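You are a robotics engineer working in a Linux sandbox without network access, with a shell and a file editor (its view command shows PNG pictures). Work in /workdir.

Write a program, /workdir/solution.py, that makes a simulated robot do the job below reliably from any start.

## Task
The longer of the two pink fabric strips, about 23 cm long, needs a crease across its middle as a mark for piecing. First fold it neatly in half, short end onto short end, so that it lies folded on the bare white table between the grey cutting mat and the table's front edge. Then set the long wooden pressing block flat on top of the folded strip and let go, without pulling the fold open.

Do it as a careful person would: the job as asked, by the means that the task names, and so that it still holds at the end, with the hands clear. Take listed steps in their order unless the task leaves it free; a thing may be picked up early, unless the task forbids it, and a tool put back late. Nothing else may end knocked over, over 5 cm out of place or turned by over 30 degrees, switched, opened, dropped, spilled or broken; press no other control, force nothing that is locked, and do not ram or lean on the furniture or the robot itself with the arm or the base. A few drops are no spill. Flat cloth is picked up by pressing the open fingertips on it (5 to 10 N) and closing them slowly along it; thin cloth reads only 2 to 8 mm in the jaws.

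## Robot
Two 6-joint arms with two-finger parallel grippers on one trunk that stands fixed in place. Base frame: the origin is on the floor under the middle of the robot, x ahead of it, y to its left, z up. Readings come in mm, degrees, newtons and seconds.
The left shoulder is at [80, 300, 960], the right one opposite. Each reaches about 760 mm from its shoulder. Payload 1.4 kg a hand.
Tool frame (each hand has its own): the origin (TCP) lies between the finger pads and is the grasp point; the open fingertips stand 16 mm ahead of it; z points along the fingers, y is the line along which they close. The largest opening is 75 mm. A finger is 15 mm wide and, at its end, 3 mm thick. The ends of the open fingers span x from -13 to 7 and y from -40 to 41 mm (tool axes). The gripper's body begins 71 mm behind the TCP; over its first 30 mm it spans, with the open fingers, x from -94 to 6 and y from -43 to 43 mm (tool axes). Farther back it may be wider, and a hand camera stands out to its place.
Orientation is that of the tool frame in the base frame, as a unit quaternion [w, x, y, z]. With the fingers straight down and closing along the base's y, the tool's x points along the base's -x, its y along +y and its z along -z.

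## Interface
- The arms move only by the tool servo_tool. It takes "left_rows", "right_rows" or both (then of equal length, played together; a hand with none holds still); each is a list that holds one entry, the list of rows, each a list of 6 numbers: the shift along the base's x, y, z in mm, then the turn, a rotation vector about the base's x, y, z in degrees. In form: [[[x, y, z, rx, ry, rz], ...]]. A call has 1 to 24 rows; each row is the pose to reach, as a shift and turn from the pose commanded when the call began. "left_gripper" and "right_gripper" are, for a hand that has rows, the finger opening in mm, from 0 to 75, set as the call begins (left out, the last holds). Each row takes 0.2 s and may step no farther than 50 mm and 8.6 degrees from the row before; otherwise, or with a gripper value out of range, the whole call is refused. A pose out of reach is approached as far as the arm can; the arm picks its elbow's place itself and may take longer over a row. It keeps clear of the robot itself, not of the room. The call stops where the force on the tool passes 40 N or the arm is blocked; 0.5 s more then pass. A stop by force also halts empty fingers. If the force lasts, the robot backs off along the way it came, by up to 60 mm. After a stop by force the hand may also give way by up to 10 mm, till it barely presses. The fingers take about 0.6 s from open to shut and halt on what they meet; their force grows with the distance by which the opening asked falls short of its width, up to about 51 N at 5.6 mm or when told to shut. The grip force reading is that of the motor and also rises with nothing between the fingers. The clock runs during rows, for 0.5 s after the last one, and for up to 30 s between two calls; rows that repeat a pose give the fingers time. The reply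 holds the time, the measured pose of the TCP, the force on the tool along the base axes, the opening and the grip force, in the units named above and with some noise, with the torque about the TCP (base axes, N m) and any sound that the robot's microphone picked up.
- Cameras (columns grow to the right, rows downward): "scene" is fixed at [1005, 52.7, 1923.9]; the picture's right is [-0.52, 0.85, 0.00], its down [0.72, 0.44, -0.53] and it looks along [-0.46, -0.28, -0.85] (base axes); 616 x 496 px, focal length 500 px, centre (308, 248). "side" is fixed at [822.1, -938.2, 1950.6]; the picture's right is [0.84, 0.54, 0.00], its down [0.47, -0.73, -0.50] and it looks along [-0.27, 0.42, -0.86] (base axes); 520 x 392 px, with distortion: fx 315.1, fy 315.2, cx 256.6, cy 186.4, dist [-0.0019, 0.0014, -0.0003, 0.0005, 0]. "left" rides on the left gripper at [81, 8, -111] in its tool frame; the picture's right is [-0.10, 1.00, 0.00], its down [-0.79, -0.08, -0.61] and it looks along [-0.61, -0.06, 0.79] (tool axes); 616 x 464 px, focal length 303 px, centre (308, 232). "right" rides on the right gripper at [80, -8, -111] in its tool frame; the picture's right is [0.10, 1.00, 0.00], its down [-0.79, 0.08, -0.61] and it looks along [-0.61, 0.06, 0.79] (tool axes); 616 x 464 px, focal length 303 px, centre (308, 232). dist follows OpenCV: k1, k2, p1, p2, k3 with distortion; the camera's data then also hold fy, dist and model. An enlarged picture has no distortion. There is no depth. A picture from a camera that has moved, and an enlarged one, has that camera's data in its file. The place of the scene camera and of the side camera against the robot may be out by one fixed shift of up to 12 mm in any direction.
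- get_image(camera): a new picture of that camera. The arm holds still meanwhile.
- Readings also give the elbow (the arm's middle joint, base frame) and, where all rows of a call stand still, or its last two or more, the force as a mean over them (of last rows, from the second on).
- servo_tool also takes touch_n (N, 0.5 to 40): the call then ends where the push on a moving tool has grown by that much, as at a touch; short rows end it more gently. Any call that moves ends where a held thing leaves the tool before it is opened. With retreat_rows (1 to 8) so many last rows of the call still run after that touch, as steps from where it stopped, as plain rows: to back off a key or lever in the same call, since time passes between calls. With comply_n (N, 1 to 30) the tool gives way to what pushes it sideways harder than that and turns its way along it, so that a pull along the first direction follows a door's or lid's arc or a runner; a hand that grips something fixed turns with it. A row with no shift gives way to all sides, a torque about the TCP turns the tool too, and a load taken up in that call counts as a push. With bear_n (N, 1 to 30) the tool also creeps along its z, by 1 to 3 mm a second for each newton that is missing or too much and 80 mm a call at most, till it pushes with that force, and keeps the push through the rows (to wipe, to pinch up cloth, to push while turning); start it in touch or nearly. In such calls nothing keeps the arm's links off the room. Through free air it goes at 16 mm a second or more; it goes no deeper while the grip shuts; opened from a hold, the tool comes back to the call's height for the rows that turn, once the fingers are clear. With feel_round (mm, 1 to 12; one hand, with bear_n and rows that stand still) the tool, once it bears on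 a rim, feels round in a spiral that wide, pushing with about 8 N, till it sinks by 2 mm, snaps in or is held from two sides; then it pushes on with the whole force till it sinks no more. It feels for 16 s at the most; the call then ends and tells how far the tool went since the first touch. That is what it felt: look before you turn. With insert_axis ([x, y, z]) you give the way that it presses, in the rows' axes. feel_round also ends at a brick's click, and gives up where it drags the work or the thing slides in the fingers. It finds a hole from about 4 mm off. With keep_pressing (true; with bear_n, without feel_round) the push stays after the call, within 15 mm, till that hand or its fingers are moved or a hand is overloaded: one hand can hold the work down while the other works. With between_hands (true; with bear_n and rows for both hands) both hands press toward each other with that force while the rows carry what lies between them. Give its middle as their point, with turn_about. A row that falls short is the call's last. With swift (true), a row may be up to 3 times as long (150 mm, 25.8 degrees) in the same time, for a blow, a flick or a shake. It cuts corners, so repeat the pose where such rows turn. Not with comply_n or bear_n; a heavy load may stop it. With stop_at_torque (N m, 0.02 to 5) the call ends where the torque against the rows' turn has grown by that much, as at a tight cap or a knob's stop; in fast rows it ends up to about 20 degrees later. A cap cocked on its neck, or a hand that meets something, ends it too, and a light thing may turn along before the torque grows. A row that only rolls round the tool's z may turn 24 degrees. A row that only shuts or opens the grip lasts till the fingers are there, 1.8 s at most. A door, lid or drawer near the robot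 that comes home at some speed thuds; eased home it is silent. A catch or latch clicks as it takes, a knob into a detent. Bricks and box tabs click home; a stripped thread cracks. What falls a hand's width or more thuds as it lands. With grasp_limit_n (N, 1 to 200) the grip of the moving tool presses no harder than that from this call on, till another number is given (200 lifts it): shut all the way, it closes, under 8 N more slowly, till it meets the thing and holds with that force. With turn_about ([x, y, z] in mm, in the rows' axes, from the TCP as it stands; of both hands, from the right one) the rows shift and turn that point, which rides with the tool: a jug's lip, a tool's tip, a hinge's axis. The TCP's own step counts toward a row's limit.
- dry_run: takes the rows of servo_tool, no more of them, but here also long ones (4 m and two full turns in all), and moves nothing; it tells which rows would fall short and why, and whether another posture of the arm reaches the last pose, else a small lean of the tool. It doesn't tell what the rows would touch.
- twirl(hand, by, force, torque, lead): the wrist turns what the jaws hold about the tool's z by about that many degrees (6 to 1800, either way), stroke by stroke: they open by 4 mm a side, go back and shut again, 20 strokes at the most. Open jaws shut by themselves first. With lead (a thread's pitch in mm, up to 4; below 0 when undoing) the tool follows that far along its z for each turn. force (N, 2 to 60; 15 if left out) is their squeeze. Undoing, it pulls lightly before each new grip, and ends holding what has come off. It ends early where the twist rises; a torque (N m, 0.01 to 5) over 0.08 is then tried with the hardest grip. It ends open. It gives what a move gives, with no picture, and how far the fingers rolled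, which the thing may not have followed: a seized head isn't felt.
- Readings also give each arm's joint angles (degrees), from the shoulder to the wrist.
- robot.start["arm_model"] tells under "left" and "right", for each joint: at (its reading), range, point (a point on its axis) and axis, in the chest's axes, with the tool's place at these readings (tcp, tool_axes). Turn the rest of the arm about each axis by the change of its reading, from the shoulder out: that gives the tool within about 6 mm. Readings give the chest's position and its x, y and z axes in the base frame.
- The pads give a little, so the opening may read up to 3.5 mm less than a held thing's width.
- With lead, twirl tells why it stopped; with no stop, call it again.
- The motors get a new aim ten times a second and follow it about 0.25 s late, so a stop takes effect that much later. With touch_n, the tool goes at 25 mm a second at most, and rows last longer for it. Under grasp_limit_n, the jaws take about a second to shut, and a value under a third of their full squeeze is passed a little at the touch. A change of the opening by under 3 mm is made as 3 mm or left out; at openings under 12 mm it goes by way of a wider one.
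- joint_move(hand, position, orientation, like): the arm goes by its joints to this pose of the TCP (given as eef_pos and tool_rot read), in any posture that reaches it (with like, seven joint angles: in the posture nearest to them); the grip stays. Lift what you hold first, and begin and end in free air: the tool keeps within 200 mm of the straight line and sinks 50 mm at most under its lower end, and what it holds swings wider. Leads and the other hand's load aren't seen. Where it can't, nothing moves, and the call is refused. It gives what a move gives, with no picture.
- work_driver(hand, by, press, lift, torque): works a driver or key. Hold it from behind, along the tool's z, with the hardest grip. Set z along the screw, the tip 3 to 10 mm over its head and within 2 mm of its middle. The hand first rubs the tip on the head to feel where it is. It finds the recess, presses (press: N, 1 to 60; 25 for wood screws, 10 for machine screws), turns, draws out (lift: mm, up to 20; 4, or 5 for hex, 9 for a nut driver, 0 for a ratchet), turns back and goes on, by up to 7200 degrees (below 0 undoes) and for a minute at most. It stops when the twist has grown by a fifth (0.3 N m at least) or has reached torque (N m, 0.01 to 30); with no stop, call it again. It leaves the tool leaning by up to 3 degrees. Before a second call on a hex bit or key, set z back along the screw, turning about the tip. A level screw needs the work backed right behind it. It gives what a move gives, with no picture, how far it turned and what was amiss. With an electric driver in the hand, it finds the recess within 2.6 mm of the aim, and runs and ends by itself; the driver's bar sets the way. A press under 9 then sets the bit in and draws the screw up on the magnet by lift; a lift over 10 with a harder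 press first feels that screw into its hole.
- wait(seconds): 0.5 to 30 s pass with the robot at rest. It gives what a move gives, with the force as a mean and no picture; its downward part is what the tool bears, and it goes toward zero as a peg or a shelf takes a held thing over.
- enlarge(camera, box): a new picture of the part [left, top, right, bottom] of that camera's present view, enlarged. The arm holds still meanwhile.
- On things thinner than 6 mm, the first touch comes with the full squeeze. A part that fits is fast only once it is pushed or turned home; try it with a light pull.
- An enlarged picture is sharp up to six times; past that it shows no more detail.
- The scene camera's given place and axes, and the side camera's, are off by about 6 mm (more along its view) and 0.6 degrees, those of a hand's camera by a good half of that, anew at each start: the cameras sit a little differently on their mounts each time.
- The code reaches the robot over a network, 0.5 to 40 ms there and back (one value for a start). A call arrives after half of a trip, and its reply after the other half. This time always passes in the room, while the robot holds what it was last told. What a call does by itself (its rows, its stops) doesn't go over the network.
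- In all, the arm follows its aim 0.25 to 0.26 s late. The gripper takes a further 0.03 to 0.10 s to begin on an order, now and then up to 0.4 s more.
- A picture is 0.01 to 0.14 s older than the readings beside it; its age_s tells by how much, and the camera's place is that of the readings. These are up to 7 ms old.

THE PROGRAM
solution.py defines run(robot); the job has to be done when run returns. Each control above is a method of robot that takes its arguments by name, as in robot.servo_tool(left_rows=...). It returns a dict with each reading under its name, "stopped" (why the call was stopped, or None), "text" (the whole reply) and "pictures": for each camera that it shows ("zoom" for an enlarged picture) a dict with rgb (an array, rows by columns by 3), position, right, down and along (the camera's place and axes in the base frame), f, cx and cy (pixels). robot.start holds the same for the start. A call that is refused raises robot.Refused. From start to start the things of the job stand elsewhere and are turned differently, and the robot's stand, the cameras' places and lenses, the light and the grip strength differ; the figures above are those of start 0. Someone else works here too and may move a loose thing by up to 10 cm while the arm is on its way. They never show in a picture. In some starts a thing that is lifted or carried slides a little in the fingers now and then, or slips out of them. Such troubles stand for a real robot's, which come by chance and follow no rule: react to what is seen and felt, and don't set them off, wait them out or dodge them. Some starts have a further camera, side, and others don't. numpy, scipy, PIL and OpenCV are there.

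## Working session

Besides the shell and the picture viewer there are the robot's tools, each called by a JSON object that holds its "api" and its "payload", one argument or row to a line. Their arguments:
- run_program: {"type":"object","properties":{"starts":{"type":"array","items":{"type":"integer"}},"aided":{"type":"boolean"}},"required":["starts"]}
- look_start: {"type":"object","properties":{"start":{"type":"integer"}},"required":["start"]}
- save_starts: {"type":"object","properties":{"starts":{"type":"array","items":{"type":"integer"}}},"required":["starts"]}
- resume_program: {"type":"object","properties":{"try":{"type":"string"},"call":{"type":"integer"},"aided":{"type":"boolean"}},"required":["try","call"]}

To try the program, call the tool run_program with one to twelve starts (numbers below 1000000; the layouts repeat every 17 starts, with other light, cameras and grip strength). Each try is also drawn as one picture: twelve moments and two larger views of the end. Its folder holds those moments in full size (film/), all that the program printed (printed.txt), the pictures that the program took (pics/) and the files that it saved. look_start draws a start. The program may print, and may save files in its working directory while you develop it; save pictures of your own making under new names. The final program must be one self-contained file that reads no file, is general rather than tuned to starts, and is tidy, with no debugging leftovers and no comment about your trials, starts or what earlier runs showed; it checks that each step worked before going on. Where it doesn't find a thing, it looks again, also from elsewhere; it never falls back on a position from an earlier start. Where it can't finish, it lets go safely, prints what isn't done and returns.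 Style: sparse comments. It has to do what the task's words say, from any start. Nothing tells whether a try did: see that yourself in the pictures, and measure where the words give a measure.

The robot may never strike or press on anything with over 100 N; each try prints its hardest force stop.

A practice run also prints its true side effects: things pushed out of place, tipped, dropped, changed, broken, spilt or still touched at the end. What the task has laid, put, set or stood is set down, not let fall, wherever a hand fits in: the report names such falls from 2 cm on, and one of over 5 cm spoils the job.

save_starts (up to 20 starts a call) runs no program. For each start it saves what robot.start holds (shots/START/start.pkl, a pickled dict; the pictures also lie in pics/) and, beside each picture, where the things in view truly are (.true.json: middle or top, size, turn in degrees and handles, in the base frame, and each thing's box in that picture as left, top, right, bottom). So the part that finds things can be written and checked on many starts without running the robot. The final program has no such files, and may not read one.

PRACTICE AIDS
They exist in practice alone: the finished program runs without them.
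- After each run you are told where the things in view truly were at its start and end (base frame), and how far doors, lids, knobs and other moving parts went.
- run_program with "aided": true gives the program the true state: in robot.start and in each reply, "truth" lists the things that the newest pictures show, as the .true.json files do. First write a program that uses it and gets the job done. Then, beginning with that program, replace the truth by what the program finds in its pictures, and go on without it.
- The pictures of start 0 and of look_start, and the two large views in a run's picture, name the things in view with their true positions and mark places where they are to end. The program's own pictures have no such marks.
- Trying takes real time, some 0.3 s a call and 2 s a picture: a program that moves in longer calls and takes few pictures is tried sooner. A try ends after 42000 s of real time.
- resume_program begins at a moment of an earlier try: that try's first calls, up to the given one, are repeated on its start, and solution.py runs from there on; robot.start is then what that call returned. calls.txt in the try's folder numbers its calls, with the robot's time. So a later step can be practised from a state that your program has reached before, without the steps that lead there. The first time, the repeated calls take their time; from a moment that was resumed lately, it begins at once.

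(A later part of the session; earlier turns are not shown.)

```bash
cd /workdir && cat src/30_job.py
```

```text
# ---- the job ----

PINCH_OPEN = 26.0
PINCH_BEYOND = 4.0
PINCH_LEAN = 12.0
PINCH_FORCE = 7.0
# Roll of the fingers and the gap they close to. A loose pinch leaves no sharp kink in the cloth.
PINCHES = ((1.0, 5.5), (2.2, 4.0), (0.0, 3.0), (3.0, 0.0))
FOLD_LOOP = 8.0
BLOCK_CLEARANCE = 40.0
GRASP_HEIGHT = 13.0
CARRY_HEIGHT = 30.0
SET_FORCE = 4.0

Grasp = namedtuple("Grasp", "hand yaw lean roll offset")
Route = namedtuple("Route", "grasp foot swing")


def grip_pose(grasp, foot):
    tip = foot + grasp.offset * direction(grasp.yaw) + GRASP_HEIGHT * UP
    return tip, tool_axes(grasp.yaw, grasp.lean, grasp.roll)


def drawn_back(tip, axes, height):
    """The pose moved back along the fingers till it is that much higher."""
    return tip + axes[:, 2] * height / axes[2, 2], axes


def grasps(hand, block, stretch):
    """Reachable ways to take the block across its middle; stretched ones are rolled or farther off centre."""
    offsets, rolls = ((-15, -30), (0, -7, 7, -12, 12)) if stretch else ((0, -15), (0,))
    choices = product((10, 18, 26, 34, 42), rolls, offsets, (0, 180))
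    for lean, roll, offset, flip in sorted(choices, key=lambda c: c[0] + 3 * abs(c[1]) + 1.2 * abs(c[2])):
        grasp = Grasp(hand, hand.facing(block.foot, yaw_of(block) + flip), lean, roll, offset)
        tip, axes = grip_pose(grasp, block.foot)
        poses = (tip, tip + (CARRY_HEIGHT + 6) * UP, drawn_back(tip, axes, 40)[0])
        if all(hand.margin(p, axes) > 3 for p in poses):
            yield grasp


def route_to(block, goal, hands, stretch):
    """A grasp and a turn that bring the block to the goal, either way round, within the arm's reach."""
    for grasp in (g for hand in hands for g in grasps(hand, block, stretch)):
        hand = grasp.hand
        swings = [(change, hand.facing(goal.foot, yaw_of(goal) + change + flip) - grasp.yaw)
                  for change, flip in product((0, -3, 3), (0, 180))]
        for _, swing in sorted(swings, key=lambda s: abs(s[0]) + abs(s[1]) / 40):
            path = [(1, 0)] + [(f, CARRY_HEIGHT + 6) for f in (1, 0.75, 0.5, 0.25)]
            if all(hand.margin(*grip_pose(grasp._replace(yaw=grasp.yaw + f * swing, roll=(1 - f) * grasp.roll),
                                          block.foot + f * (goal.foot - block.foot) + h * UP)) > 3 for f, h in path):
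                return Route(grasp, goal.foot, swing)
    return None


class Job:
    def __init__(self, robot):
        self.robot = robot
        self.hands = [Hand(robot, side) for side in ("right", "left")]
        self.cameras = [c for c in ("scene", "side") if c in robot.start["pictures"]]
        self.shifts = {c: np.zeros(3) for c in self.cameras}
        self.table = self.front = self.mat = self.block = None
        # The strip's corners as if it lay open, the rectangle it now covers, and whether that is a neat fold.
        self.strip = self.cloth = None
        self.folded = False
        self.pinches = cycle(PINCHES)

    @property
    def hand(self):
        return self.hands[0]

    # -- looking --

    def fixed(self, camera, pic):
        return {**balanced(moved(pic, shift=self.shifts[camera])), "camera": camera}

    def views(self):
        return [self.fixed(c, self.robot.get_image(camera=c)["pictures"][c]) for c in self.cameras]

    def first_views(self):
        return [self.fixed(c, self.robot.start["pictures"][c]) for c in self.cameras]

    def enlarged(self, pic, centre, radius):
        height, width = pic["rgb"].shape[:2]
        half = pic["f"] * radius / np.linalg.norm(centre - pic["position"]) * np.array([1, height / width])
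        middle = np.clip(project(pic, centre), half, [width, height] - half)
        box = [int(v) for v in np.r_[middle - half, middle + half]]
        return self.fixed(pic["camera"], self.robot.enlarge(camera=pic["camera"], box=box)["pictures"]["zoom"])

    def outlooks(self, first):
        """Sets of pictures from ever more places; moving an arm also uncovers what it hid."""
        yield first
        for hand in self.hands:
            hand.park()
        yield self.views()
        for hand in self.hands:
            for yaw in (0, 35, -35, 60):
                yaw *= -np.sign(hand.arm.base[1])
                tip = flat(hand.arm.base) + (320 + abs(yaw)) * direction(yaw) + hand.home[0][2] * UP
                hand.hover(tip, yaw, 25, FULL_OPEN)
                yield [hand.look()] + self.views()
            hand.park()

    def seek(self, what, find, merit, first=()):
        for pictures in self.outlooks(first):
            found = [f for f in map(find, pictures) if f is not None]
            if found:
                return max(found, key=merit)
        raise Unfinished(what + " was not found")

    def seek_block(self, first=()):
        self.block = self.seek("the wooden block", lambda pic: find_block(pic, self.table, self.front),
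                               lambda block: block.score, first)

    def survey(self):
        """Finds the strip, the table's height, the bare band and the block."""
        sightings = []

        def find_strip(pic):
            quad = open_strip(pic)
            if quad is not None and "camera" in pic:
                close = open_strip(self.enlarged(pic, quad.mean(0), 190))
                quad = quad if close is None else close
                sightings.append((pic, project(pic, quad)))
            return quad

        # A strip that is partly hidden seems farther away, so the highest estimate is the best.
        self.strip = self.cloth = self.seek("the long pink strip", find_strip, lambda q: q[0, 2], self.first_views())
        self.table = self.strip[0, 2]
        self.hands.sort(key=lambda hand: np.linalg.norm(hand.arm.base - self.strip.mean(0)))
        self.study_cloth()
        middle = self.strip.mean(0)
        for pic, corners in sightings:
            shift = middle - on_plane(pic, corners, self.table).mean(0)
            if np.linalg.norm(shift) < 40:
                self.shifts[pic["camera"]] = shift
        self.front, self.mat = (
            self.seek(name, lambda pic: white_edge(pic, middle, side), lambda e: -inside(e, middle), self.first_views())
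            for name, side in (("the table's front edge", -1), ("the cutting mat", 1)))
        self.seek_block(self.first_views())

    def room(self, points):
        """How far the points keep inside the bare band."""
        return min(inside(self.front, points).min(), inside(self.mat, points).min())

    def across(self, quad):
        return self.hand.facing(quad.mean(0), heading(axis_of(quad)) + 90, 180)

    def study_cloth(self):
        """Looks at the whole strip from above, wherever and however it lies."""
        def find_cloth(pic):
            blob = cloth_near(pic, self.cloth.mean(0))
            return None if blob is None else rectangle(on_plane(pic, pixels(blob), self.table), self.table)

        self.hands[1].park()
        for _ in range(4):
            yaw, height = self.across(self.strip), 30 + 0.37 * length_of(self.cloth)
            self.hand.hover(self.cloth.mean(0) - 0.2 * height * direction(yaw) + height * UP, yaw, 14, FULL_OPEN)
            pic = self.hand.look()
            blob = cloth_near(pic, self.cloth.mean(0))
            if blob is None:
                self.cloth = self.seek("the long pink strip", find_cloth, length_of)
                continue
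            self.cloth = find_cloth(pic)
            if blob[2:-2, 2:-2].sum() < blob.sum():
                continue
            if length_of(self.cloth) < 0.85 * STRIP_LENGTH:
                return pic, blob
            swing = wrap(heading(axis_of(self.cloth)) - heading(axis_of(self.strip)), 180)
            swing = turn(UP * (swing if abs(swing) > 8 else 0))
            self.strip = (self.strip - self.strip.mean(0)) @ swing.T + self.cloth.mean(0)
            if self.fit_strip(pic, [30, 30, 30, 3, 3, 3]):
                self.cloth, self.table = self.strip, self.strip[0, 2]
                return pic, blob
            self.strip = self.cloth
        raise Setback("the strip could not be made out")

    def fit_strip(self, pic, sigma):
        """Updates the strip's place and the hand's true orientation from the open strip's outline."""
        blob = cloth_near(pic, self.strip.mean(0))
        p, n = ([], []) if blob is None else outline(pic, blob, pinkness, 0.85)
        if len(p) < 100:
            return False

        def gaps(x):
            return hull_gap(project(moved(pic, turn(x[3:]), pic["tip"]), self.strip + x[:3]), p, n)

        x = robust_fit(gaps, sigma, (10, 2, 0.5))
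        if (abs(gaps(x)) < 1.5).mean() < 0.6:
            return False
        self.strip = self.strip + x[:3]
        self.hand.correct(x[3:])
        return True

    def fit_far_end(self, pic, yaw_sigma):
        """Follows the part of the strip that still lies on the table beyond the hand."""
        far = ends(self.strip)[1]
        patches = [b for b in blobs(pink_mask(pic), 800) if (b & filled(pic, self.strip)).any()]
        if not patches:
            return False
        p, n = laid_out(pic, *outline(pic, np.any(patches, axis=0), pinkness, 0.85), self.table)
        keep = (p - pic["tip"][:2]) @ axis_of(self.strip)[:2] > 10
        p, n = p[keep], n[keep]
        if len(p) < 40:
            return False

        def posed(x):
            return (self.strip - far) @ turn(UP * x[2]).T + far + [x[0], x[1], 0]

        x = robust_fit(lambda x: hull_gap(posed(x)[:, :2], p, n), [40, 40, yaw_sigma], (10, 2, 0.7))
        if (abs(hull_gap(posed(x)[:, :2], p, n)) < 2).mean() < 0.5:
            return False
        self.strip = posed(x)
        return True

    def overhang(self, pic):
        """How far the upper layer will reach past the lower one, judged by where the crease lies."""
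        far, along = ends(self.strip)[1], axis_of(self.strip)
        blob = cloth_near(pic, far)
        points = np.zeros((0, 3)) if blob is None else on_plane(pic, pixels(blob), self.table + 5) - far
        points = points[abs(points @ np.cross(along, UP)) < 20]
        if not len(points):
            raise Setback("the strip was lost from view")
        return length_of(self.strip) + 2 * np.percentile(points @ along, 0.2) - FOLD_LOOP

    def judge_fold(self, pic, blob):
        """A neat fold is half as long as the strip and no wider; it is measured where both layers lie flat."""
        along = axis_of(self.cloth) * np.sign(axis_of(self.cloth) @ axis_of(self.strip))
        points = on_plane(pic, pixels(blob), self.table + 2)
        a, b = points @ along, points @ np.cross(UP, along)
        start, end = np.percentile(a[abs(b - np.median(b)) < 20], [0.2, 99.8])
        sides = np.percentile(b[abs(a - start - 0.7 * (end - start)) < 6], [0.5, 99.5])
        self.cloth = np.array([u * along + v * np.cross(UP, along) + self.table * UP for u, v in
                               ((start, sides[0]), (start, sides[1]), (end, sides[1]), (end, sides[0]))])
        return (end - start < length_of(self.strip) / 2 + 5 and np.ptp(sides) < width_of(self.strip) + 8
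                and self.room(self.cloth) > 0)

    # -- folding --

    def pinch(self):
        """Takes an end: one fingertip stands just beyond it, the other slides the cloth against it."""
        hand, (roll, gap) = self.hand, next(self.pinches)
        if axis_of(self.strip) @ (self.block.foot - self.strip.mean(0)) < 0:
            self.strip = np.roll(self.strip, 2, 0)
        yaw, along = self.across(self.strip), axis_of(self.strip)
        axes = tool_axes(yaw, PINCH_LEAN, roll * np.sign(along @ direction(yaw + 90)))

        def spot():
            return ends(self.strip)[0] + along * (PINCH_OPEN / 2 - PINCH_BEYOND) + 2 * direction(yaw)

        def look(sigma):
            if not self.fit_strip(hand.look(), sigma):
                raise Setback("the strip did not lie where it had been seen")

        hand.hover(spot() + 50 * along + 65 * UP, yaw, PINCH_LEAN, PINCH_OPEN)
        look([30, 30, 4, 1, 1, 2])
        hand.place(spot() + 18 * UP, axes, 3)
        look([10, 10, 3, 0.7, 0.7, 1])
        hand.place(spot() + 11 * UP, axes, 1.5)
        if not hand.land(PINCH_FORCE, self.table - 12):
            raise Setback("the table was not felt where it was seen")
        self.table = self.strip[:, 2] = hand.tip[2] - 1.5
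        self.fit_strip(hand.look(), [10, 10, 0.3, 0.7, 1, 1])
        aside = (hand.tip - ends(self.strip)[0]) @ direction(yaw)
        hand.grip(gap, 8, **hand.pressing(PINCH_FORCE))
        return aside

    def reopen(self, pic, blob):
        """Takes the upturned end of the upper, paler layer and lays a poor fold open again."""
        hand = self.hand
        pale = blobs(tidy(blob & (cv2.GaussianBlur(pinkness(pic["colour"]), (0, 0), 2) < 0.235), 3), 500)
        if not pale:
            raise Setback("the upper layer of the fold could not be made out")
        points = on_plane(pic, pixels(pale[0]), self.table + 3)
        yaw = heading(axis_of(self.strip))
        along = direction(yaw + wrap(heading(axis_of(rectangle(points, 0))) - yaw, 90))
        reach = np.percentile(points @ along, 99)
        lip = points[points @ along > reach - 30].mean(0)
        lip += along * (reach - 5 - lip @ along)
        yaw = hand.facing(lip, heading(along) + 90, 180)
        hand.hover(lip + 35 * UP, yaw, PINCH_LEAN, 30)
        hand.place(lip + 14 * UP, tool_axes(yaw, PINCH_LEAN), 2)
        hand.place(lip + UP, tool_axes(yaw, PINCH_LEAN), 1.2, 4, 4)
        hand.grip(0)
        self.lead(0.5 * length_of(self.strip), 88)
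        self.check_held(hand.look(), 15)
        self.lead(length_of(self.strip) - 5, 30)
        return 0.0

    def lead(self, short, height, aside=0.0, tries=1):
        """Brings the held end over the strip's middle line, that far short of the far end."""
        yaw = self.across(self.strip)
        tip = ends(self.strip)[1] - short * axis_of(self.strip) + aside * direction(yaw) + height * UP
        self.hand.place(tip, tool_axes(yaw, PINCH_LEAN), 2, tries, 5 if height < 20 else 9)

    def check_held(self, pic, yaw_sigma):
        u, v = project(pic, pic["tip"]).astype(int)
        if pink_mask(pic)[v - 20:v + 20, u - 20:u + 20].mean() < 0.04:
            raise Setback("the strip's end was not held")
        if not self.fit_far_end(pic, yaw_sigma):
            raise Setback("the strip's other end was lost from view")

    def make_room(self):
        """Draws the strip along the table till the fold will lie in the bare band and clear of the block."""
        along, block = axis_of(self.strip), block_points(self.block)
        half = np.vstack([self.strip[2:], self.strip[2:] - along * STRIP_LENGTH / 2])
        shifts = [-back * along + side * np.cross(UP, along)
                  for back, side in product(range(0, 121, 10), range(-90, 91, 10)) if back >= abs(side)]
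        shift = next((s for s in sorted(shifts, key=np.linalg.norm) if self.room(half + s) > 15
                      and gap_between(self.strip + s - 8 * along, block) > BLOCK_CLEARANCE), np.zeros(3))
        if shift.any():
            self.hand.move(flat(self.hand.tip) + (self.table + 30) * UP, step=8)
            self.hand.move(self.hand.tip + shift, step=8)
            self.strip = self.strip + shift
            self.cloth = self.cloth + shift

    def carry_over(self, aside):
        hand, length = self.hand, length_of(self.strip)
        self.lead(length - 25, 50, aside)
        self.lead(length / 2, 88, aside)
        self.check_held(hand.look(), 15)
        self.lead(55, 42, aside)
        self.fit_far_end(hand.look(), 2)
        short = 30
        for _ in range(5):
            self.lead(short, 11, aside, 2)
            pic = hand.look()
            self.fit_far_end(pic, 0.3)
            over = self.overhang(pic)
            short = (ends(self.strip)[1] - hand.tip) @ axis_of(self.strip) + max(over, -20)
            if over > -2 or short < 0:
                break
        hand.grip(22)
        hand.move(hand.tip + 60 * UP, step=8)
        self.cloth = np.vstack([(self.strip[:2] + self.strip[:1:-1]) / 2, self.strip[2:]])

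    def tend_strip(self):
        pic, blob = self.study_cloth()
        is_open = length_of(self.cloth) > 0.85 * STRIP_LENGTH
        self.folded = not is_open and self.judge_fold(pic, blob)
        if not self.folded:
            aside = self.pinch() if is_open else self.reopen(pic, blob)
            self.make_room()
            self.carry_over(aside)

    # -- the block --

    def goal(self):
        return level_block(self.cloth.mean(0), heading(axis_of(self.cloth)))

    def resting_places(self):
        """Places in the bare band, beside the strip, from which the block can be brought onto it."""
        goal, sideways = self.goal(), np.cross(UP, self.front.inward)
        middle = goal.foot + self.front.inward * (inside(self.mat, goal.foot) - inside(self.front, goal.foot)) / 2
        sideways *= np.sign(sideways @ (self.hands[1].arm.base - middle))
        for far, out, swing in product((230, 280, 190, 330), (0, -30, 30), (0, -20, 20)):
            place = level_block(middle + far * sideways + out * self.front.inward, heading(sideways) + swing)
            points = block_points(place)
            if (self.room(points) > 15 and gap_between(points, self.cloth) > BLOCK_CLEARANCE
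                    and route_to(place, goal, [self.hand], False)):
                yield place

    def plan(self, onto_fold):
        places = list(islice(self.resting_places(), 8))
        for stretch in (False, True):
            for goal in [self.goal()] * onto_fold + places:
                route = route_to(self.block, goal, self.hands, stretch)
                if route:
                    return route
        raise Unfinished("the block lies out of reach")

    def see_block(self, hand):
        """Finds the block with the hand's camera; it lies level, so any tilt seen is the hand's own error."""
        guess, self.block = self.block, None
        seen = find_block(hand.look(), self.table, self.front, guess)
        if seen is None:
            raise Setback("the block was not where it had been seen")
        tilt = np.degrees(np.cross(seen.axes[:, 2], UP))
        hand.correct(tilt)
        self.block = carried(seen, turn(tilt), hand.tip)
        return self.block.foot - guess.foot

    def view_block(self, hand, yaw):
        for other in self.hands:
            if other is not hand:
                other.park()
        hand.hover(flat(self.block.foot) - 55 * direction(yaw) + (self.table + 80) * UP, yaw, 12, FULL_OPEN)
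        return np.linalg.norm(self.see_block(hand))

    def take_block(self, grasp):
        hand = grasp.hand

        def above(height):
            yaw = grasp.yaw + wrap(yaw_of(self.block) - grasp.yaw, 180)
            return drawn_back(*grip_pose(grasp._replace(yaw=yaw), self.block.foot + 4 * self.block.axes[:, 0]), height)

        for _ in range(3):
            hand.place(*above(42), 2)
            if np.linalg.norm(self.see_block(hand)) > 30:
                raise Setback("the block was moved")
            off = hand.tip - above(42)[0]
            if abs(off @ hand.axes[:, 1]) < 2 and np.linalg.norm(off) < 8:
                break
        else:
            if abs(off @ hand.axes[:, 1]) > 4 or np.linalg.norm(off) > 15:
                raise Setback("the hand did not get over the block")
        hand.move(*above(18), step=6)
        hand.place(*above(0), 4, step=6)
        hand.grip(0, 6)
        if not BLOCK_NARROW - 4 < hand.width < BLOCK_WIDE:
            self.block = None
            raise Setback("the block was not caught")
        # The jaws draw the block square between them.
        side = hand.axes[:, 1] * np.sign(hand.axes[:, 1] @ self.block.axes[:, 1])
        block = carried(self.block, turn(np.degrees(np.cross(self.block.axes[:, 1], side))), hand.tip)
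        self.block = block._replace(foot=block.foot + side * ((hand.tip - block.foot) @ side))

    def bring(self, hand, foot, axes, step):
        """Moves the held block to a pose and checks how it sits in the fingers afterwards."""
        block, tip, before = self.block, hand.tip, hand.axes
        R, self.block = axes @ block.axes.T, None
        hand.move(foot + R @ (tip - block.foot), R @ before, step)
        if hand.width < BLOCK_NARROW - 10:
            raise Setback("the block slipped out of the fingers")
        block = held_block(hand.look(), carried(block, hand.axes @ before.T, tip, hand.tip - tip))
        along, _, up = (hand.tip - block.foot) @ block.axes
        if up > BLOCK_HEIGHT - 12 or abs(along) > 55 or block.axes[2, 2] < np.cos(np.radians(18)):
            raise Setback("the block slid in the fingers")
        self.block = block

    def carry_block(self, route):
        hand, start, yaw = route.grasp.hand, flat(self.block.foot) + self.table * UP, yaw_of(self.block)
        roll = route.grasp.roll * np.sign(self.block.axes[:, 0] @ direction(route.grasp.yaw))
        legs = int(np.ceil(max(np.linalg.norm(route.foot - start) / 70, abs(route.swing) / 35, 1)))
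        for f in np.linspace(0, 1, legs + 1):
            axes = turn(UP * (yaw + f * route.swing)) @ turn(X * (1 - f) * roll)
            foot = start + f * (route.foot - start) + (CARRY_HEIGHT + (1 - f) * abs(roll) / 2) * UP
            for _ in range(4):
                self.bring(hand, foot, axes, 14 if f else 7)
                off = self.block.foot - foot
                if abs(off[2]) < 7 and (f < 1 or np.linalg.norm(off[:2]) < 5):
                    break
        for _ in range(2):
            self.bring(hand, route.foot + 18 * UP, axes, 5)
            if np.linalg.norm(flat(self.block.foot - route.foot)) < 2.5:
                break
        if not hand.land(SET_FORCE, hand.tip[2] - (self.block.foot[2] - self.table) - 15):
            raise Setback("the block did not come to rest")
        self.block = level_block(route.foot, yaw + route.swing)
        self.release(hand)

    def release(self, hand):
        hand.grip(FULL_OPEN)
        hand.move(*drawn_back(hand.tip, hand.axes, max(self.table + 75 - hand.tip[2], 10)), step=8)

    def move_block(self, onto_fold):
        route = self.plan(onto_fold)
        for _ in range(3):
            grasp = route.grasp
            shift = self.view_block(grasp.hand, grasp.yaw)
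            route = self.plan(onto_fold)
            if route.grasp.hand is grasp.hand and abs(route.grasp.yaw - grasp.yaw) < 20 and shift < 35:
                break
        else:
            raise Setback("no steady way to take the block was found")
        self.take_block(route.grasp)
        self.carry_block(route)
        self.view_block(route.grasp.hand, route.grasp.yaw + route.swing)

    def block_on_fold(self):
        goal = self.goal()
        along, aside, _ = (self.block.foot - goal.foot) @ goal.axes
        return abs(along) < 28 and abs(aside) < 13 and abs(wrap(yaw_of(self.block) - yaw_of(goal), 180)) < 12

    def fold_covered(self):
        """With the hands clear, no camera may see more than a rim of the strip."""
        for hand in self.hands:
            hand.park()
        place = self.cloth.mean(0)
        for pic in self.views():
            blob = cloth_near(pic, place)
            if blob is not None and blob.sum() > 0.4 * filled(pic, self.cloth).sum():
                self.cloth = self.cloth + on_plane(pic, pixels(blob).mean(0), self.table) - place
                return False
        return True

    # -- the whole --

    def let_go(self):
        """Sets down whatever a hand holds, opens it and lifts it clear."""
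        for hand in self.hands:
            if self.table is None or hand.tip[2] > self.table + 70 and hand.width > BLOCK_WIDE:
                continue
            if BLOCK_NARROW - 10 < hand.width < BLOCK_WIDE:
                hand.land(SET_FORCE, self.table - 5)
                self.block = None
                self.release(hand)
            else:
                hand.grip(min(hand.width + 20, FULL_OPEN))
                hand.move(flat(hand.tip) + max(self.table + 80, hand.tip[2]) * UP, step=10)

    def step(self):
        """Does the next thing that the table calls for; True once the job is done."""
        if self.front is None:
            self.survey()
        if self.block is None:
            self.seek_block()
            if gap_between(block_points(self.block), self.cloth) > 0:
                self.folded = False
        if not self.folded:
            if gap_between(block_points(self.block), self.cloth) < -15:
                self.move_block(False)
            else:
                self.tend_strip()
        elif not self.block_on_fold():
            self.move_block(True)
        else:
            self.folded = self.fold_covered()
            return self.folded
        return False

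    def do(self):
        trouble = "the fold did not come out neat"
        for _ in range(20):
            try:
                if self.step():
                    return
            except Setback as setback:
                trouble = setback
                with suppress(Setback):
                    self.let_go()
        raise Unfinished(trouble)


def run(robot):
    job = Job(robot)
    try:
        job.do()
    except Exception as reason:
        left = "setting the block on the fold" if job.folded else "folding the strip and setting the block on it"
        print(f"Not done: {left} ({reason}).")
        with suppress(Setback, robot.Refused):
            job.let_go()
            for hand in job.hands:
                hand.park()
```

```bash
cd /workdir && cat dev/overlay.py && ls dev tmp runs | head -150
```

```text
# ======== dev overlay ========
import pickle as _pickle, time as _time, traceback as _tb
np.set_printoptions(precision=1, suppress=True, linewidth=220)
_F = open("log.txt", "w")
_PICS = []
_REPLAY = None
import os as _os
def variant(robot, starts):
    xs = [_pickle.load(open(f"/workdir/shots/{n}/start.pkl", "rb"))["pictures"]["scene"]["position"] for n in starts]
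    return int(np.argmin(np.linalg.norm(np.array(xs) - robot.start["pictures"]["scene"]["position"], axis=1)))
def log(*a):
    print(*a, file=_F, flush=True)
def _short(v):
    if isinstance(v, dict): return "pic"
    if isinstance(v, Hand): return v.side
    if isinstance(v, Block): return f"Block({_short(v.foot)} yaw {yaw_of(v):.1f} tilt {np.degrees(np.cross(UP, v.axes[:, 2])) @ v.axes[:, :2]} s {v.score:.2f})"
    if isinstance(v, np.ndarray) and v.dtype == bool: return "mask"
    if isinstance(v, np.ndarray): return str(v.round(1).tolist()) if v.size <= 12 and v.shape != (3, 3) else "arr"
    if isinstance(v, (float, np.floating)): return f"{v:.2f}"
    if isinstance(v, (tuple, list)): return "(" + ", ".join(_short(x) for x in v[:8]) + ")"
    return str(v)
def _trace(owner, name, extra=None):
    f = owner[name] if isinstance(owner, dict) else getattr(owner, name, None)
    if f is None: return
    def g(*a, **k):
        try:
            r = f(*a, **k)
        except Exception as e:
            if not getattr(e, "told", 0):
                e.told = 1
                log(f"! {name}: {e!r}" if isinstance(e, (Setback, Unfinished)) else _tb.format_exc())
                print(f"! {name}: {e!r}"[:130])
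            raise
        log(f"> {name} -> {_short(r)}", extra(*a) if extra else "")
        return r
    if isinstance(owner, dict): owner[name] = g
    else: setattr(owner, name, g)
class _Spy:
    def __init__(s, robot):
        s.r, s.start, s.Refused, s.n, s.seen = robot, robot.start, robot.Refused, 0, {}
        s.old, s.all = [], []
        if _REPLAY:
            s.start, old = _pickle.load(open(f"/workdir/runs/{_REPLAY[0]}/replies.pkl", "rb"))
            s.old = old[:_REPLAY[1]]
    def true(s, name):
        return next(v for k, v in s.seen.items() if name in k)
    def __getattr__(s, name):
        def call(**k):
            if s.n < len(s.old):
                r = s.old[s.n]
            else:
                r = getattr(s.r, name)(**k)
            s.n += 1
            s.all.append(r)
            s.last = r
            if name == "servo_tool":
                side = "right" if "right_rows" in k else "left"
                rows = k[side + "_rows"][0]
                log(f"  #{s.n} t={r['time']} {side[0]} n={len(rows)} d={np.array(rows[-1])} g={k.get(side + '_gripper')} b={k.get('bear_n')} tcp={r[side + '_eef_pos']} F={r.get(side + '_mean force', r[side + '_wrist_force'])} w={r[side + '_width']}/{r[side + '_finger_force']}",
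                    "REACH" if "out of reach" in r["text"] else "", (r["stopped"] or "")[:110])
            elif name != "wait":
                log(f"  #{s.n} {name} {k.get('camera')}")
            for o in r.get("truth") or []:
                d = (o.get("own_corners"), o["top_z"]) if "pink" in o["name"] else (o["centre"], o["yaw"], o["tilt"]) if "clapper" in o["name"] else None
                if d and s.seen.get(o["name"]) != d:
                    s.seen[o["name"]] = d
                    log("    TRUE", o["name"][:9], str(d).replace(".0", ""))
            return r
        return call
_look = Hand.look
def _look2(self):
    pic = _look(self)
    _PICS.append((self.robot.n, {k: v for k, v in pic.items() if k != "colour"}, self.tip, self.axes, self.width))
    return pic
Hand.look = _look2
for _n in ("find_block", "open_strip", "white_edge", "held_block"):
    _trace(globals(), _n)
for _n in [n for n in vars(Job) if callable(getattr(Job, n)) and not n.startswith("_") and n not in _QUIET]:
    _trace(Job, _n, (lambda j, *a: f"ends={_short(ends(j.strip))} skew={j.hand.skew} tip={j.hand.tip}") if _n.startswith("fit") or _n == "pinch"
           else (lambda j, h: f"{_short(j.block)} skew={h.skew}") if _n == "see_block"
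           else (lambda j, *a: f"mid={j.cloth.mean(0)} yaw={heading(axis_of(j.cloth)):.1f} L={length_of(j.cloth) - length_of(j.strip) / 2:.1f} W={width_of(j.cloth) - width_of(j.strip):.1f}") if _n == "judge_fold" else None)
_run = run
def run(robot):
    t = _time.process_time()
    spy = _Spy(robot)
    try:
        _run(spy)
    finally:
        _pickle.dump((dict(spy.start), spy.all), open("replies.pkl", "wb"))
        log("cwd", _os.getcwd())
        log("cpu", round(_time.process_time() - t, 1))
        _pickle.dump(_PICS, open("pics.pkl", "wb"))
dev:
crop.py
e1.py
e2.py
e3.py
e4.py
e5.py
e6.py
kin.py
lib0.py
lib1.py
mont.py
overlay.py
vis0.py
vis1.py

runs:
002_start0
003_start14
004_start14
005_start0
005_start10
005_start17
005_start5
005_start6
005_start9
006_start0
006_start10
006_start17
006_start5
006_start6
006_start9
007_start0
007_start10
007_start17
010_start0
010_start14
011_start102
011_start107
011_start108
011_start110
011_start111
011_start112
012_start204
012_start205
012_start209
012_start210
012_start212
012_start213
012_start214
012_start217
013_start205
013_start210
013_start212
013_start213

tmp:
a.png
m.png
m0.png
m12.png
m18.png
m2.png
m6.png
src_v1
t1.py
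t2.py
t3.py
t4.py
t5.py
t6.py
t7.py
t8.py
t9.py
```

```bash
cd /workdir && ls runs/013_start205 runs/013_start205/pics && cat runs/013_start205/log.txt | cut -c1-220 | head -220
```

```text
runs/013_start205:
calls.txt
film
film.png
log.txt
pics
pics.pkl
printed.txt
replies.pkl
solution.py

runs/013_start205/pics:
000_left.json
000_left.png
000_right.json
000_right.png
000_scene.json
000_scene.png
000_side.json
000_side.png
001_zoom.json
001_zoom.png
002_zoom.json
002_zoom.png
004_right.json
004_right.png
006_right.json
006_right.png
008_right.json
008_right.png
011_right.json
011_right.png
017_right.json
017_right.png
022_right.json
022_right.png
024_right.json
024_right.png
028_right.json
028_right.png
031_right.json
031_right.png
033_right.json
033_right.png
038_right.json
038_right.png
041_right.json
041_right.png
044_right.json
044_right.png
051_right.json
051_right.png
058_scene.json
058_scene.png
059_side.json
059_side.png
061_right.json
061_right.png
065_right.json
065_right.png
071_right.json
071_right.png
073_right.json
073_right.png
075_right.json
075_right.png
078_right.json
078_right.png
080_right.json
080_right.png
088_right.json
088_right.png
091_scene.json
091_scene.png
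092_side.json
092_side.png
> open_strip -> [[486.2, -215.2, 873.0], [424.1, -217.2, 873.0], [461.7, -448.2, 873.0], [524.1, -438.0, 873.0]] 
  #1 enlarge scene
    TRUE long pink ([[458, -436, 880], [520, -425, 880], [482, -204, 880], [420, -207, 880]], 880)
    TRUE wooden pr ([414, -69, 900], 110, 0)
> open_strip -> [[484.3, -213.0, 876.1], [422.0, -215.2, 876.1], [459.5, -446.2, 876.1], [522.1, -435.8, 876.1]] 
> open_strip -> [[466.5, -212.0, 863.8], [404.7, -214.8, 863.8], [442.7, -445.5, 863.8], [505.4, -434.9, 863.8]] 
  #2 enlarge side
> open_strip -> [[471.4, -209.4, 870.6], [408.6, -212.2, 870.6], [447.1, -443.1, 870.6], [510.1, -432.0, 870.6]] 
  #3 t=2.6 r n=9 d=[208.5 130.3 -27.6   1.4 -13.8   9.8] g=75.0 b=None tcp=[442.2, -332.6, 1008.7] F=[-5.4, 0.9, -1.8] w=75.2/0.1  
  #4 get_image right
> fit_strip -> True ends=([451.8, -204.4, 877.1], [489.5, -431.2, 877.1]) skew=[ 1.4 -0.4 -4.3] tip=[ 445.9 -331.9  993.2]
> study_cloth -> (pic, mask) 
> white_edge -> ([305.7, -314.9, 877.1], [1.0, -0.0, 0.0]) 
> white_edge -> ([303.6, -317.8, 877.1], [1.0, 0.0, 0.0]) 
> white_edge -> ([567.6, -319.5, 877.1], [-1.0, 0.0, -0.0]) 
> white_edge -> ([565.6, -317.8, 877.1], [-1.0, -0.0, -0.0]) 
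> find_block -> Block([417.8, -68.4, 877.1] yaw 110.1 tilt [-0. -0.] s 0.80) 
> find_block -> Block([413.7, -70.0, 877.1] yaw 109.6 tilt [-0.  0.] s 0.89) 
> seek_block -> None 
> survey -> None 
  #5 t=3.8 r n=1 d=[ 2.1 10.5 -0.9 -1.5  0.2  4. ] g=75.0 b=None tcp=[446.5, -321.8, 1007.6] F=[-7.8, 0.1, -4.4] w=75.2/0.1  
  #6 get_image right
> fit_strip -> True ends=([451.7, -205.1, 877.7], [489.4, -431.9, 877.7]) skew=[ 1.6 -0.4 -4.4] tip=[ 450.2 -321.3  992.1]
> study_cloth -> (pic, mask) 
  #7 t=5.0 r n=3 d=[ 32.1 -52.  -49.2  -0.7   2.5   0.6] g=26.0 b=None tcp=[476.4, -371.5, 959.7] F=[-8.2, 2.3, -3.3] w=26.4/0.1  
    TRUE pink rule ([[834, -579, 885], [860, -610, 884], [868, -610, 885], [838, -575, 885]], 885)
  #8 get_image right
> fit_strip -> True ends=([489.2, -432.1, 878.8], [451.5, -205.2, 878.8]) skew=[ 1.3 -0.2 -4.2] tip=[ 479.4 -371.2  944. ]
  #9 t=6.6 r n=5 d=[ 10.3 -52.1 -47.2   1.4  -0.   -0.2] g=None b=None tcp=[487.9, -424.6, 911.1] F=[-8.8, 3.5, -1.7] w=26.4/0.0  
  #10 get_image right
> fit_strip -> True ends=([489.7, -431.9, 879.3], [452.0, -205.0, 879.3]) skew=[ 1.3 -0.2 -4.3] tip=[ 490.9 -423.9  895.4]
  #11 t=7.4 r n=1 d=[-0.7  1.2 -5.1  0.  -0.  -0.1] g=None b=None tcp=[490.1, -425.7, 908.0] F=[2.0, -0.8, 2.0] w=26.4/0.0  
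  #12 t=8.1 r n=1 d=[-2.9  2.3 -2.   0.3  0.6 -0.2] g=None b=None tcp=[489.1, -423.9, 906.2] F=[1.9, -0.4, 1.1] w=26.4/0.0  
  #13 t=9.8 r n=6 d=[0. 0. 0. 0. 0. 0.] g=None b=7.0 tcp=[485.7, -422.9, 896.6] F=[7.21, -2.2, 4.34] w=26.4/0.2  
    TRUE long pink ([[458, -436, 880], [521, -425, 880], [482, -204, 880], [420, -207, 880]], 880)
  #14 t=11.5 r n=6 d=[0. 0. 0. 0. 0. 0.] g=None b=7.0 tcp=[485.5, -422.9, 896.3] F=[5.75, -1.99, 7.79] w=26.4/0.1  
  #15 get_image right
> fit_strip -> True ends=([489.6, -430.5, 879.2], [451.9, -203.6, 879.2]) skew=[ 1.5 -0.5 -4.4] tip=[ 488.9 -422.3  880.7]
  #16 t=14.1 r n=8 d=[0. 0. 0. 0. 0. 0.] g=5.5 b=7.0 tcp=[486.0, -421.7, 896.0] F=[4.67, -1.28, 9.08] w=5.6/0.2  
    TRUE long pink ([[468, -441, 880], [518, -431, 881], [479, -212, 880], [417, -217, 880]], 889)
> pinch -> 0.68 ends=([489.6, -430.5, 879.2], [451.9, -203.6, 879.2]) skew=[ 1.5 -0.5 -4.4] tip=[ 489.6 -421.1  880.4]
> make_room -> None 
  #17 t=15.8 r n=6 d=[-2.9 15.5 48.9 -0.8  2.   0.1] g=None b=None tcp=[473.6, -406.2, 920.5] F=[-6.6, 1.6, -3.2] w=5.6/0.1  
    TRUE long pink ([[451, -423, 909], [506, -414, 910], [481, -205, 880], [419, -206, 880]], 910)
  #18 t=18.9 r n=13 d=[-5.3 88.8 62.3 -0.8 -2.8  0.1] g=None b=None tcp=[470.7, -317.0, 978.0] F=[-2.9, -0.4, -2.9] w=5.6/0.1  
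    TRUE long pink ([[450, -334, 969], [504, -322, 966], [481, -205, 880], [419, -206, 880]], 969)
  #19 get_image right
> fit_far_end -> True ends=([481.0, -432.7, 879.2], [450.7, -204.7, 879.2]) skew=[ 1.5 -0.5 -4.4] tip=[ 473.5 -316.5  962.3]
> check_held -> None 
  #20 t=21.3 r n=9 d=[-15.3  57.6 -41.2  -0.4  -1.4  -2.2] g=None b=None tcp=[456.1, -258.8, 941.4] F=[4.6, -0.6, 0.5] w=5.6/0.0  
    TRUE long pink ([[435, -274, 932], [490, -264, 929], [481, -205, 880], [419, -206, 880]], 932)
  #21 get_image right
> fit_far_end -> True ends=([480.5, -434.1, 879.2], [451.2, -206.0, 879.2]) skew=[ 1.5 -0.5 -4.4] tip=[ 459.3 -258.6  925.7]
  #22 t=23.7 r n=9 d=[ -3.6  22.9 -35.6   0.3   0.1  -0.1] g=None b=None tcp=[452.2, -236.2, 910.4] F=[2.3, -0.6, 0.4] w=5.6/0.0  
    TRUE long pink ([[432, -253, 903], [486, -242, 900], [481, -205, 880], [419, -206, 880]], 903)
  #23 t=24.4 r n=1 d=[ 0.3  0.3 -4.6  0.1  0.5 -0.1] g=None b=None tcp=[452.1, -236.2, 906.6] F=[-0.1, 0.4, 0.9] w=5.6/0.1  
    TRUE long pink ([[430, -252, 898], [486, -241, 896], [481, -205, 880], [419, -206, 880]], 898)
  #24 get_image right
> fit_far_end -> True ends=([480.3, -434.1, 879.2], [451.0, -206.0, 879.2]) skew=[ 1.5 -0.5 -4.4] tip=[ 455.5 -236.   891. ]
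> overhang -> -12.93 
  #25 t=25.6 r n=3 d=[-1.5 12.8 -0.8  0.   0.6  0.2] g=None b=None tcp=[448.9, -224.0, 904.8] F=[-7.2, -2.5, -1.6] w=5.6/0.0  
    TRUE long pink ([[429, -240, 899], [482, -231, 897], [481, -205, 880], [419, -206, 880]], 899)
  #26 t=26.3 r n=1 d=[ 1.7  0.6  1.  -0.1 -0.1 -0.1] g=None b=None tcp=[451.6, -223.1, 906.3] F=[-8.4, -2.7, -2.0] w=5.6/0.1  
    TRUE long pink ([[431, -238, 901], [484, -230, 899], [481, -205, 880], [419, -206, 880]], 901)
  #27 get_image right
> fit_far_end -> True ends=([480.6, -433.8, 879.2], [451.0, -205.7, 879.2]) skew=[ 1.5 -0.5 -4.4] tip=[ 454.8 -222.8  890.6]
> overhang -> -6.53 
  #28 t=27.3 r n=2 d=[-1.8  6.4 -0.5 -0.2 -0.1  0. ] g=None b=None tcp=[450.3, -216.7, 905.6] F=[-4.9, -2.5, -0.8] w=5.6/0.1  
    TRUE long pink ([[430, -232, 900], [483, -224, 898], [481, -205, 880], [419, -206, 880]], 900)
  #29 get_image right
> fit_far_end -> True ends=([481.0, -433.8, 879.2], [451.1, -205.8, 879.2]) skew=[ 1.5 -0.5 -4.4] tip=[ 453.5 -216.4  889.9]
> overhang -> -0.08 
  #30 t=29.1 r n=5 d=[0. 0. 0. 0. 0. 0.] g=22.0 b=None tcp=[451.4, -216.7, 905.1] F=[1.89, -0.16, 1.07] w=22.4/0.1  
    TRUE long pink ([[422, -207, 890], [482, -200, 889], [481, -205, 880], [419, -206, 880]], 894)
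  #31 t=31.2 r n=8 d=[-0.  0. 60.  0.  0.  0.] g=None b=None tcp=[450.5, -215.1, 959.3] F=[-1.0, -0.7, -1.2] w=22.4/0.1  
> carry_over -> None 
> tend_strip -> None 
> step -> False 
  #32 t=32.6 r n=2 d=[-10.  -49.9   8.    0.3  -2.6   0.2] g=75.0 b=None tcp=[441.0, -265.7, 968.9] F=[4.1, 1.4, 0.5] w=75.2/0.1  
  #33 get_image right
> study_cloth -> (pic, mask) 
> judge_fold -> True mid=[ 457.  -259.3  879.2] yaw=97.1 L=-1.9 W=0.5
> tend_strip -> None 
> step -> False 
> block_on_fold -> False 
> plan -> ((right, 109.64, 10, 0, 0), [457.0, -259.3, 879.2], -12.58) 
  #34 t=36.9 r n=18 d=[ -7.5 141.3   6.   -1.6   4.  102.7] g=75.0 b=None tcp=[431.7, -126.0, 980.9] F=[-8.5, -4.7, -3.6] w=75.2/0.2  
  #35 get_image right
> find_block -> Block([415.4, -61.8, 879.0] yaw 109.7 tilt [-0.4 -2.7] s 0.98) 
> see_block -> [2.5, 4.1, -1.0] Block([416.3, -65.9, 876.1] yaw 109.7 tilt [-0. -0.] s 0.98) skew=[-1.2  0.1 -4.4]
> view_block -> 4.96 
> plan -> ((right, 109.70, 10, 0, 0), [457.0, -259.3, 879.2], -12.65) 
  #36 t=38.7 r n=5 d=[-13.   54.1 -34.1   0.1   0.1   0.2] g=None b=None tcp=[421.2, -72.4, 950.3] F=[-0.1, -1.1, 0.9] w=75.2/0.1  
  #37 t=39.5 r n=1 d=[-2.5  0.5 -3.5 -0.2  0.  -0.6] g=None b=None tcp=[418.7, -71.7, 941.9] F=[-2.3, -1.6, -1.3] w=75.2/0.1  
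  #38 get_image right
> find_block -> Block([415.3, -63.7, 877.9] yaw 109.6 tilt [-0.3  0.3] s 0.99) 
> see_block -> [-1.3, 2.3, 1.9] Block([415.0, -63.6, 878.0] yaw 109.6 tilt [-0.  0.] s 0.99) skew=[-0.9  0.3 -4.4]
  #39 t=40.9 r n=4 d=[ -2.8   6.1 -17.2  -0.   -0.8  -0.1] g=None b=None tcp=[416.0, -63.8, 926.8] F=[1.3, 1.8, 1.6] w=75.2/0.1  
  #40 t=42.2 r n=4 d=[ -1.2   1.2 -20.1   0.   -0.3  -0.3] g=None b=None tcp=[414.1, -62.5, 901.8] F=[4.4, 2.5, 1.5] w=75.2/0.0  
  #41 t=43.0 r n=1 d=[ 0.7 -0.1  4.9  0.2  0.2 -0.1] g=None b=None tcp=[413.5, -63.5, 904.7] F=[-2.5, -1.7, -2.1] w=75.2/0.1  
  #42 t=44.9 r n=6 d=[0. 0. 0. 0. 0. 0.] g=0.0 b=None tcp=[414.2, -63.2, 904.5] F=[-1.25, -0.92, -0.11] w=60.0/52.4  
    TRUE wooden pr ([412, -70, 900], 110, 0)
> take_block -> None 
  #43 t=46.4 r n=5 d=[-0.1 -0.  31.2  0.1 -0.2 -0. ] g=None b=None tcp=[411.4, -64.5, 930.7] F=[-5.1, -3.4, -4.6] w=60.0/52.5  
    TRUE wooden pr ([410, -71, 926], 110, 1)
  #44 get_image right
> held_block -> Block([410.5, -66.0, 905.7] yaw 110.0 tilt [1.2 0.6] s 0.91) 
  #45 t=48.9 r n=5 d=[ 17.6 -63.6   3.5   1.   -0.9  -4.9] g=None b=None tcp=[430.3, -123.2, 939.1] F=[-1.0, 0.3, 0.2] w=0.0/38.3  stopped in row 5 (right hand): the held thing left the tool; the commanded pose is now th
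    TRUE long pink ([[427, -206, 881], [479, -198, 881], [487, -205, 880], [425, -207, 880]], 895)
    TRUE wooden pr ([428, -121, 900], 107, 0)
! carry_block: Setback('the right arm was stopped in row 5 (right hand): the held thing left the tool; the commanded pose is now the measured one')
  #46 t=50.6 r n=5 d=[0. 0. 0. 0. 0. 0.] g=20.0 b=None tcp=[430.2, -123.2, 939.1] F=[0.1, -0.04, 0.03] w=20.0/0.0  
  #47 t=52.0 r n=4 d=[ 0.  -0.  35.8  0.   0.   0. ] g=None b=None tcp=[428.6, -124.5, 973.0] F=[-5.3, -2.5, -2.6] w=20.0/0.1  
> let_go -> None 
  #48 t=56.1 r n=18 d=[-191.8 -337.9   61.4   -9.2    7.4 -104.5] g=75.0 b=None tcp=[240.3, -458.1, 1034.9] F=[-2.7, 2.1, -2.5] w=75.2/0.1  
  #49 get_image scene
  #50 get_image side
> find_block -> Block([430.4, -120.0, 879.2] yaw 107.3 tilt [-0.  0.] s 0.81) 
> find_block -> Block([428.6, -122.0, 879.2] yaw 106.5 tilt [-0.  0.] s 0.85) 
> seek_block -> None 
> block_on_fold -> False 
> plan -> ((right, 106.53, 10, 0, 0), [457.0, -259.3, 879.2], -9.47) 
  #51 t=60.5 r n=18 d=[205.2 280.1 -60.1  11.2  -7.7 106.3] g=75.0 b=None tcp=[443.3, -185.5, 978.7] F=[-7.8, -2.5, -3.3] w=75.2/0.0  
  #52 get_image right
> find_block -> Block([429.6, -116.4, 875.9] yaw 107.1 tilt [0.1 0.2] s 0.97) 
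> see_block -> [1.0, 5.8, -3.0] Block([429.7, -116.1, 876.1] yaw 107.1 tilt [0. 0.] s 0.97) skew=[-0.7  0.2 -4.4]
> view_block -> 6.67 
> plan -> ((right, 107.14, 10, 0, 0), [457.0, -259.3, 879.2], -10.09) 
  #53 t=62.4 r n=5 d=[-11.6  63.4 -31.8  -1.8  -0.1   1.4] g=None b=None tcp=[432.7, -119.4, 949.3] F=[-2.1, -1.0, 0.3] w=75.2/0.2  
  #54 t=63.1 r n=1 d=[-1.  -2.7 -2.4 -0.9  0.1 -0.7] g=None b=None tcp=[432.7, -121.6, 946.0] F=[-2.4, -1.4, 0.4] w=75.2/0.1  
  #55 get_image right
> find_block -> Block([429.0, -115.7, 877.3] yaw 107.1 tilt [-0.1  0.1] s 0.99) 
> see_block -> [-0.8, 0.5, 1.2] Block([428.9, -115.6, 877.3] yaw 107.1 tilt [-0.  0.] s 0.99) skew=[-0.5  0.3 -4.4]
  #56 t=64.7 r n=4 d=[ -3.    4.  -21.9   0.   -0.3   0. ] g=None b=None tcp=[429.4, -117.6, 921.8] F=[4.9, 1.9, 1.4] w=75.2/0.0  
  #57 t=65.8 r n=3 d=[ -0.7   3.1 -15.7   0.4  -0.4  -0.1] g=None b=None tcp=[428.1, -115.4, 904.3] F=[5.7, 2.6, 1.4] w=75.2/0.1  
  #58 t=67.7 r n=6 d=[0. 0. 0. 0. 0. 0.] g=0.0 b=None tcp=[428.3, -114.9, 904.0] F=[-0.04, -0.71, 0.23] w=60.0/51.7  
    TRUE long pink ([[425, -207, 881], [477, -198, 881], [485, -205, 880], [423, -208, 880]], 895)
    TRUE wooden pr ([426, -121, 900], 107, 0)
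> take_block -> None 
  #59 t=69.2 r n=5 d=[-0.  -0.  31.8  0.  -0.  -0. ] g=None b=None tcp=[425.5, -116.5, 927.6] F=[-3.8, -2.8, -3.6] w=60.0/51.5  
    TRUE long pink ([[424, -210, 890], [482, -199, 887], [484, -205, 880], [422, -209, 880]], 895)
    TRUE wooden pr ([423, -122, 924], 107, 1)
  #60 get_image right
> held_block -> Block([424.5, -118.0, 902.8] yaw 107.0 tilt [1.2 0.4] s 0.94) 
  #61 t=70.6 r n=4 d=[ 13.  -46.    6.4   0.8  -1.1  -3.6] g=None b=None tcp=[439.2, -159.9, 930.0] F=[8.8, 3.9, -1.7] w=60.0/52.1  
    TRUE wooden pr ([436, -165, 926], 104, 1)
  #62 get_image right
> held_block -> Block([438.0, -161.0, 904.9] yaw 103.3 tilt [0.6 0.3] s 0.93) 
  #63 t=72.0 r n=4 d=[  9.2 -50.8   4.3   0.5  -0.6  -3.3] g=None b=None tcp=[445.9, -210.5, 934.0] F=[5.8, 1.6, -2.1] w=59.6/50.4  
    TRUE wooden pr ([442, -212, 928], 100, 3)
  #64 get_image right
> held_block -> Block([444.5, -208.1, 906.5] yaw 99.5 tilt [ 0.1 -2.6] s 0.90) 
  #65 t=73.4 r n=4 d=[ 12.1 -50.1   2.7  -2.5  -0.7  -2.8] g=None b=None tcp=[457.0, -258.1, 939.8] F=[0.2, 0.6, -4.3] w=59.6/50.3  
    TRUE wooden pr ([453, -259, 934], 97, 1)
  #66 get_image right
> held_block -> Block([455.8, -255.8, 912.1] yaw 96.8 tilt [-0.4 -0.6] s 0.90) 
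  #67 t=74.8 r n=4 d=[  1.4  -3.2 -14.9  -0.6   0.2  -0.1] g=None b=None tcp=[459.3, -261.4, 931.1] F=[0.7, 0.6, -1.7] w=59.6/50.6  
    TRUE wooden pr ([456, -262, 926], 97, 1)
  #68 get_image right
> held_block -> Block([458.3, -258.9, 903.3] yaw 96.7 tilt [-0.9  0. ] s 0.90) 
  #69 t=76.5 r n=6 d=[0. 0. 0. 0. 0. 0.] g=None b=4.0 tcp=[457.3, -261.6, 913.3] F=[2.27, 0.68, -0.61] w=59.6/50.7  
    TRUE long pink ([[424, -209, 888], [482, -199, 886], [484, -205, 880], [422, -209, 880]], 889)
    TRUE wooden pr ([454, -263, 909], 97, 1)
  #70 t=78.3 r n=6 d=[0. 0. 0. 0. 0. 0.] g=None b=4.0 tcp=[457.1, -262.0, 906.0] F=[3.27, 1.29, 2.05] w=59.6/50.8  
    TRUE long pink ([[424, -207, 881], [476, -196, 882], [484, -205, 880], [422, -209, 880]], 885)
    TRUE wooden pr ([453, -263, 901], 97, 2)
  #71 t=80.0 r n=6 d=[0. 0. 0. 0. 0. 0.] g=None b=4.0 tcp=[457.0, -261.9, 906.0] F=[5.01, 1.08, 3.78] w=59.6/50.3  
  #72 t=81.7 r n=5 d=[0. 0. 0. 0. 0. 0.] g=75.0 b=None tcp=[459.6, -261.9, 905.8] F=[3.4, 0.92, 1.97] w=74.8/0.0  
    TRUE long pink ([[424, -207, 881], [476, -196, 881], [484, -205, 880], [422, -208, 880]], 884)
    TRUE wooden pr ([453, -263, 901], 97, 0)
  #73 t=84.0 r n=9 d=[-0.6 -9.  64.2 -0.  -0.  -0. ] g=None b=None tcp=[459.3, -270.8, 962.6] F=[-2.0, 0.1, -2.4] w=74.8/0.1  
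> carry_block -> None 
  #74 t=84.9 r n=2 d=[  5.  -46.5  12.2   3.8   1.6   0.4] g=75.0 b=None tcp=[464.7, -319.0, 980.8] F=[5.5, 0.0, 2.5] w=74.8/0.0  
  #75 get_image right
> find_block -> Block([455.5, -259.1, 875.7] yaw 96.6 tilt [ 0.1 -0.6] s 0.97) 
> see_block -> [-1.3, -0.8, -4.1] Block([455.7, -260.1, 875.1] yaw 96.6 tilt [ 0. -0.] s 0.97) skew=[-1.1  0.1 -4.4]
> view_block -> 4.33 
> move_block -> None 
> step -> False 
> block_on_fold -> True 
  #76 t=89.1 r n=17 d=[-227.9 -143.5   53.6   -8.3    8.8  -97.2] g=75.0 b=None tcp=[236.8, -462.6, 1032.6] F=[2.6, -1.3, 1.2] w=74.8/0.0  
  #77 get_image scene
  #78 get_image side
> fold_covered -> True 
> step -> True 
> do -> None 
cwd /workdir/runs/013_start205
cpu 3.3
```

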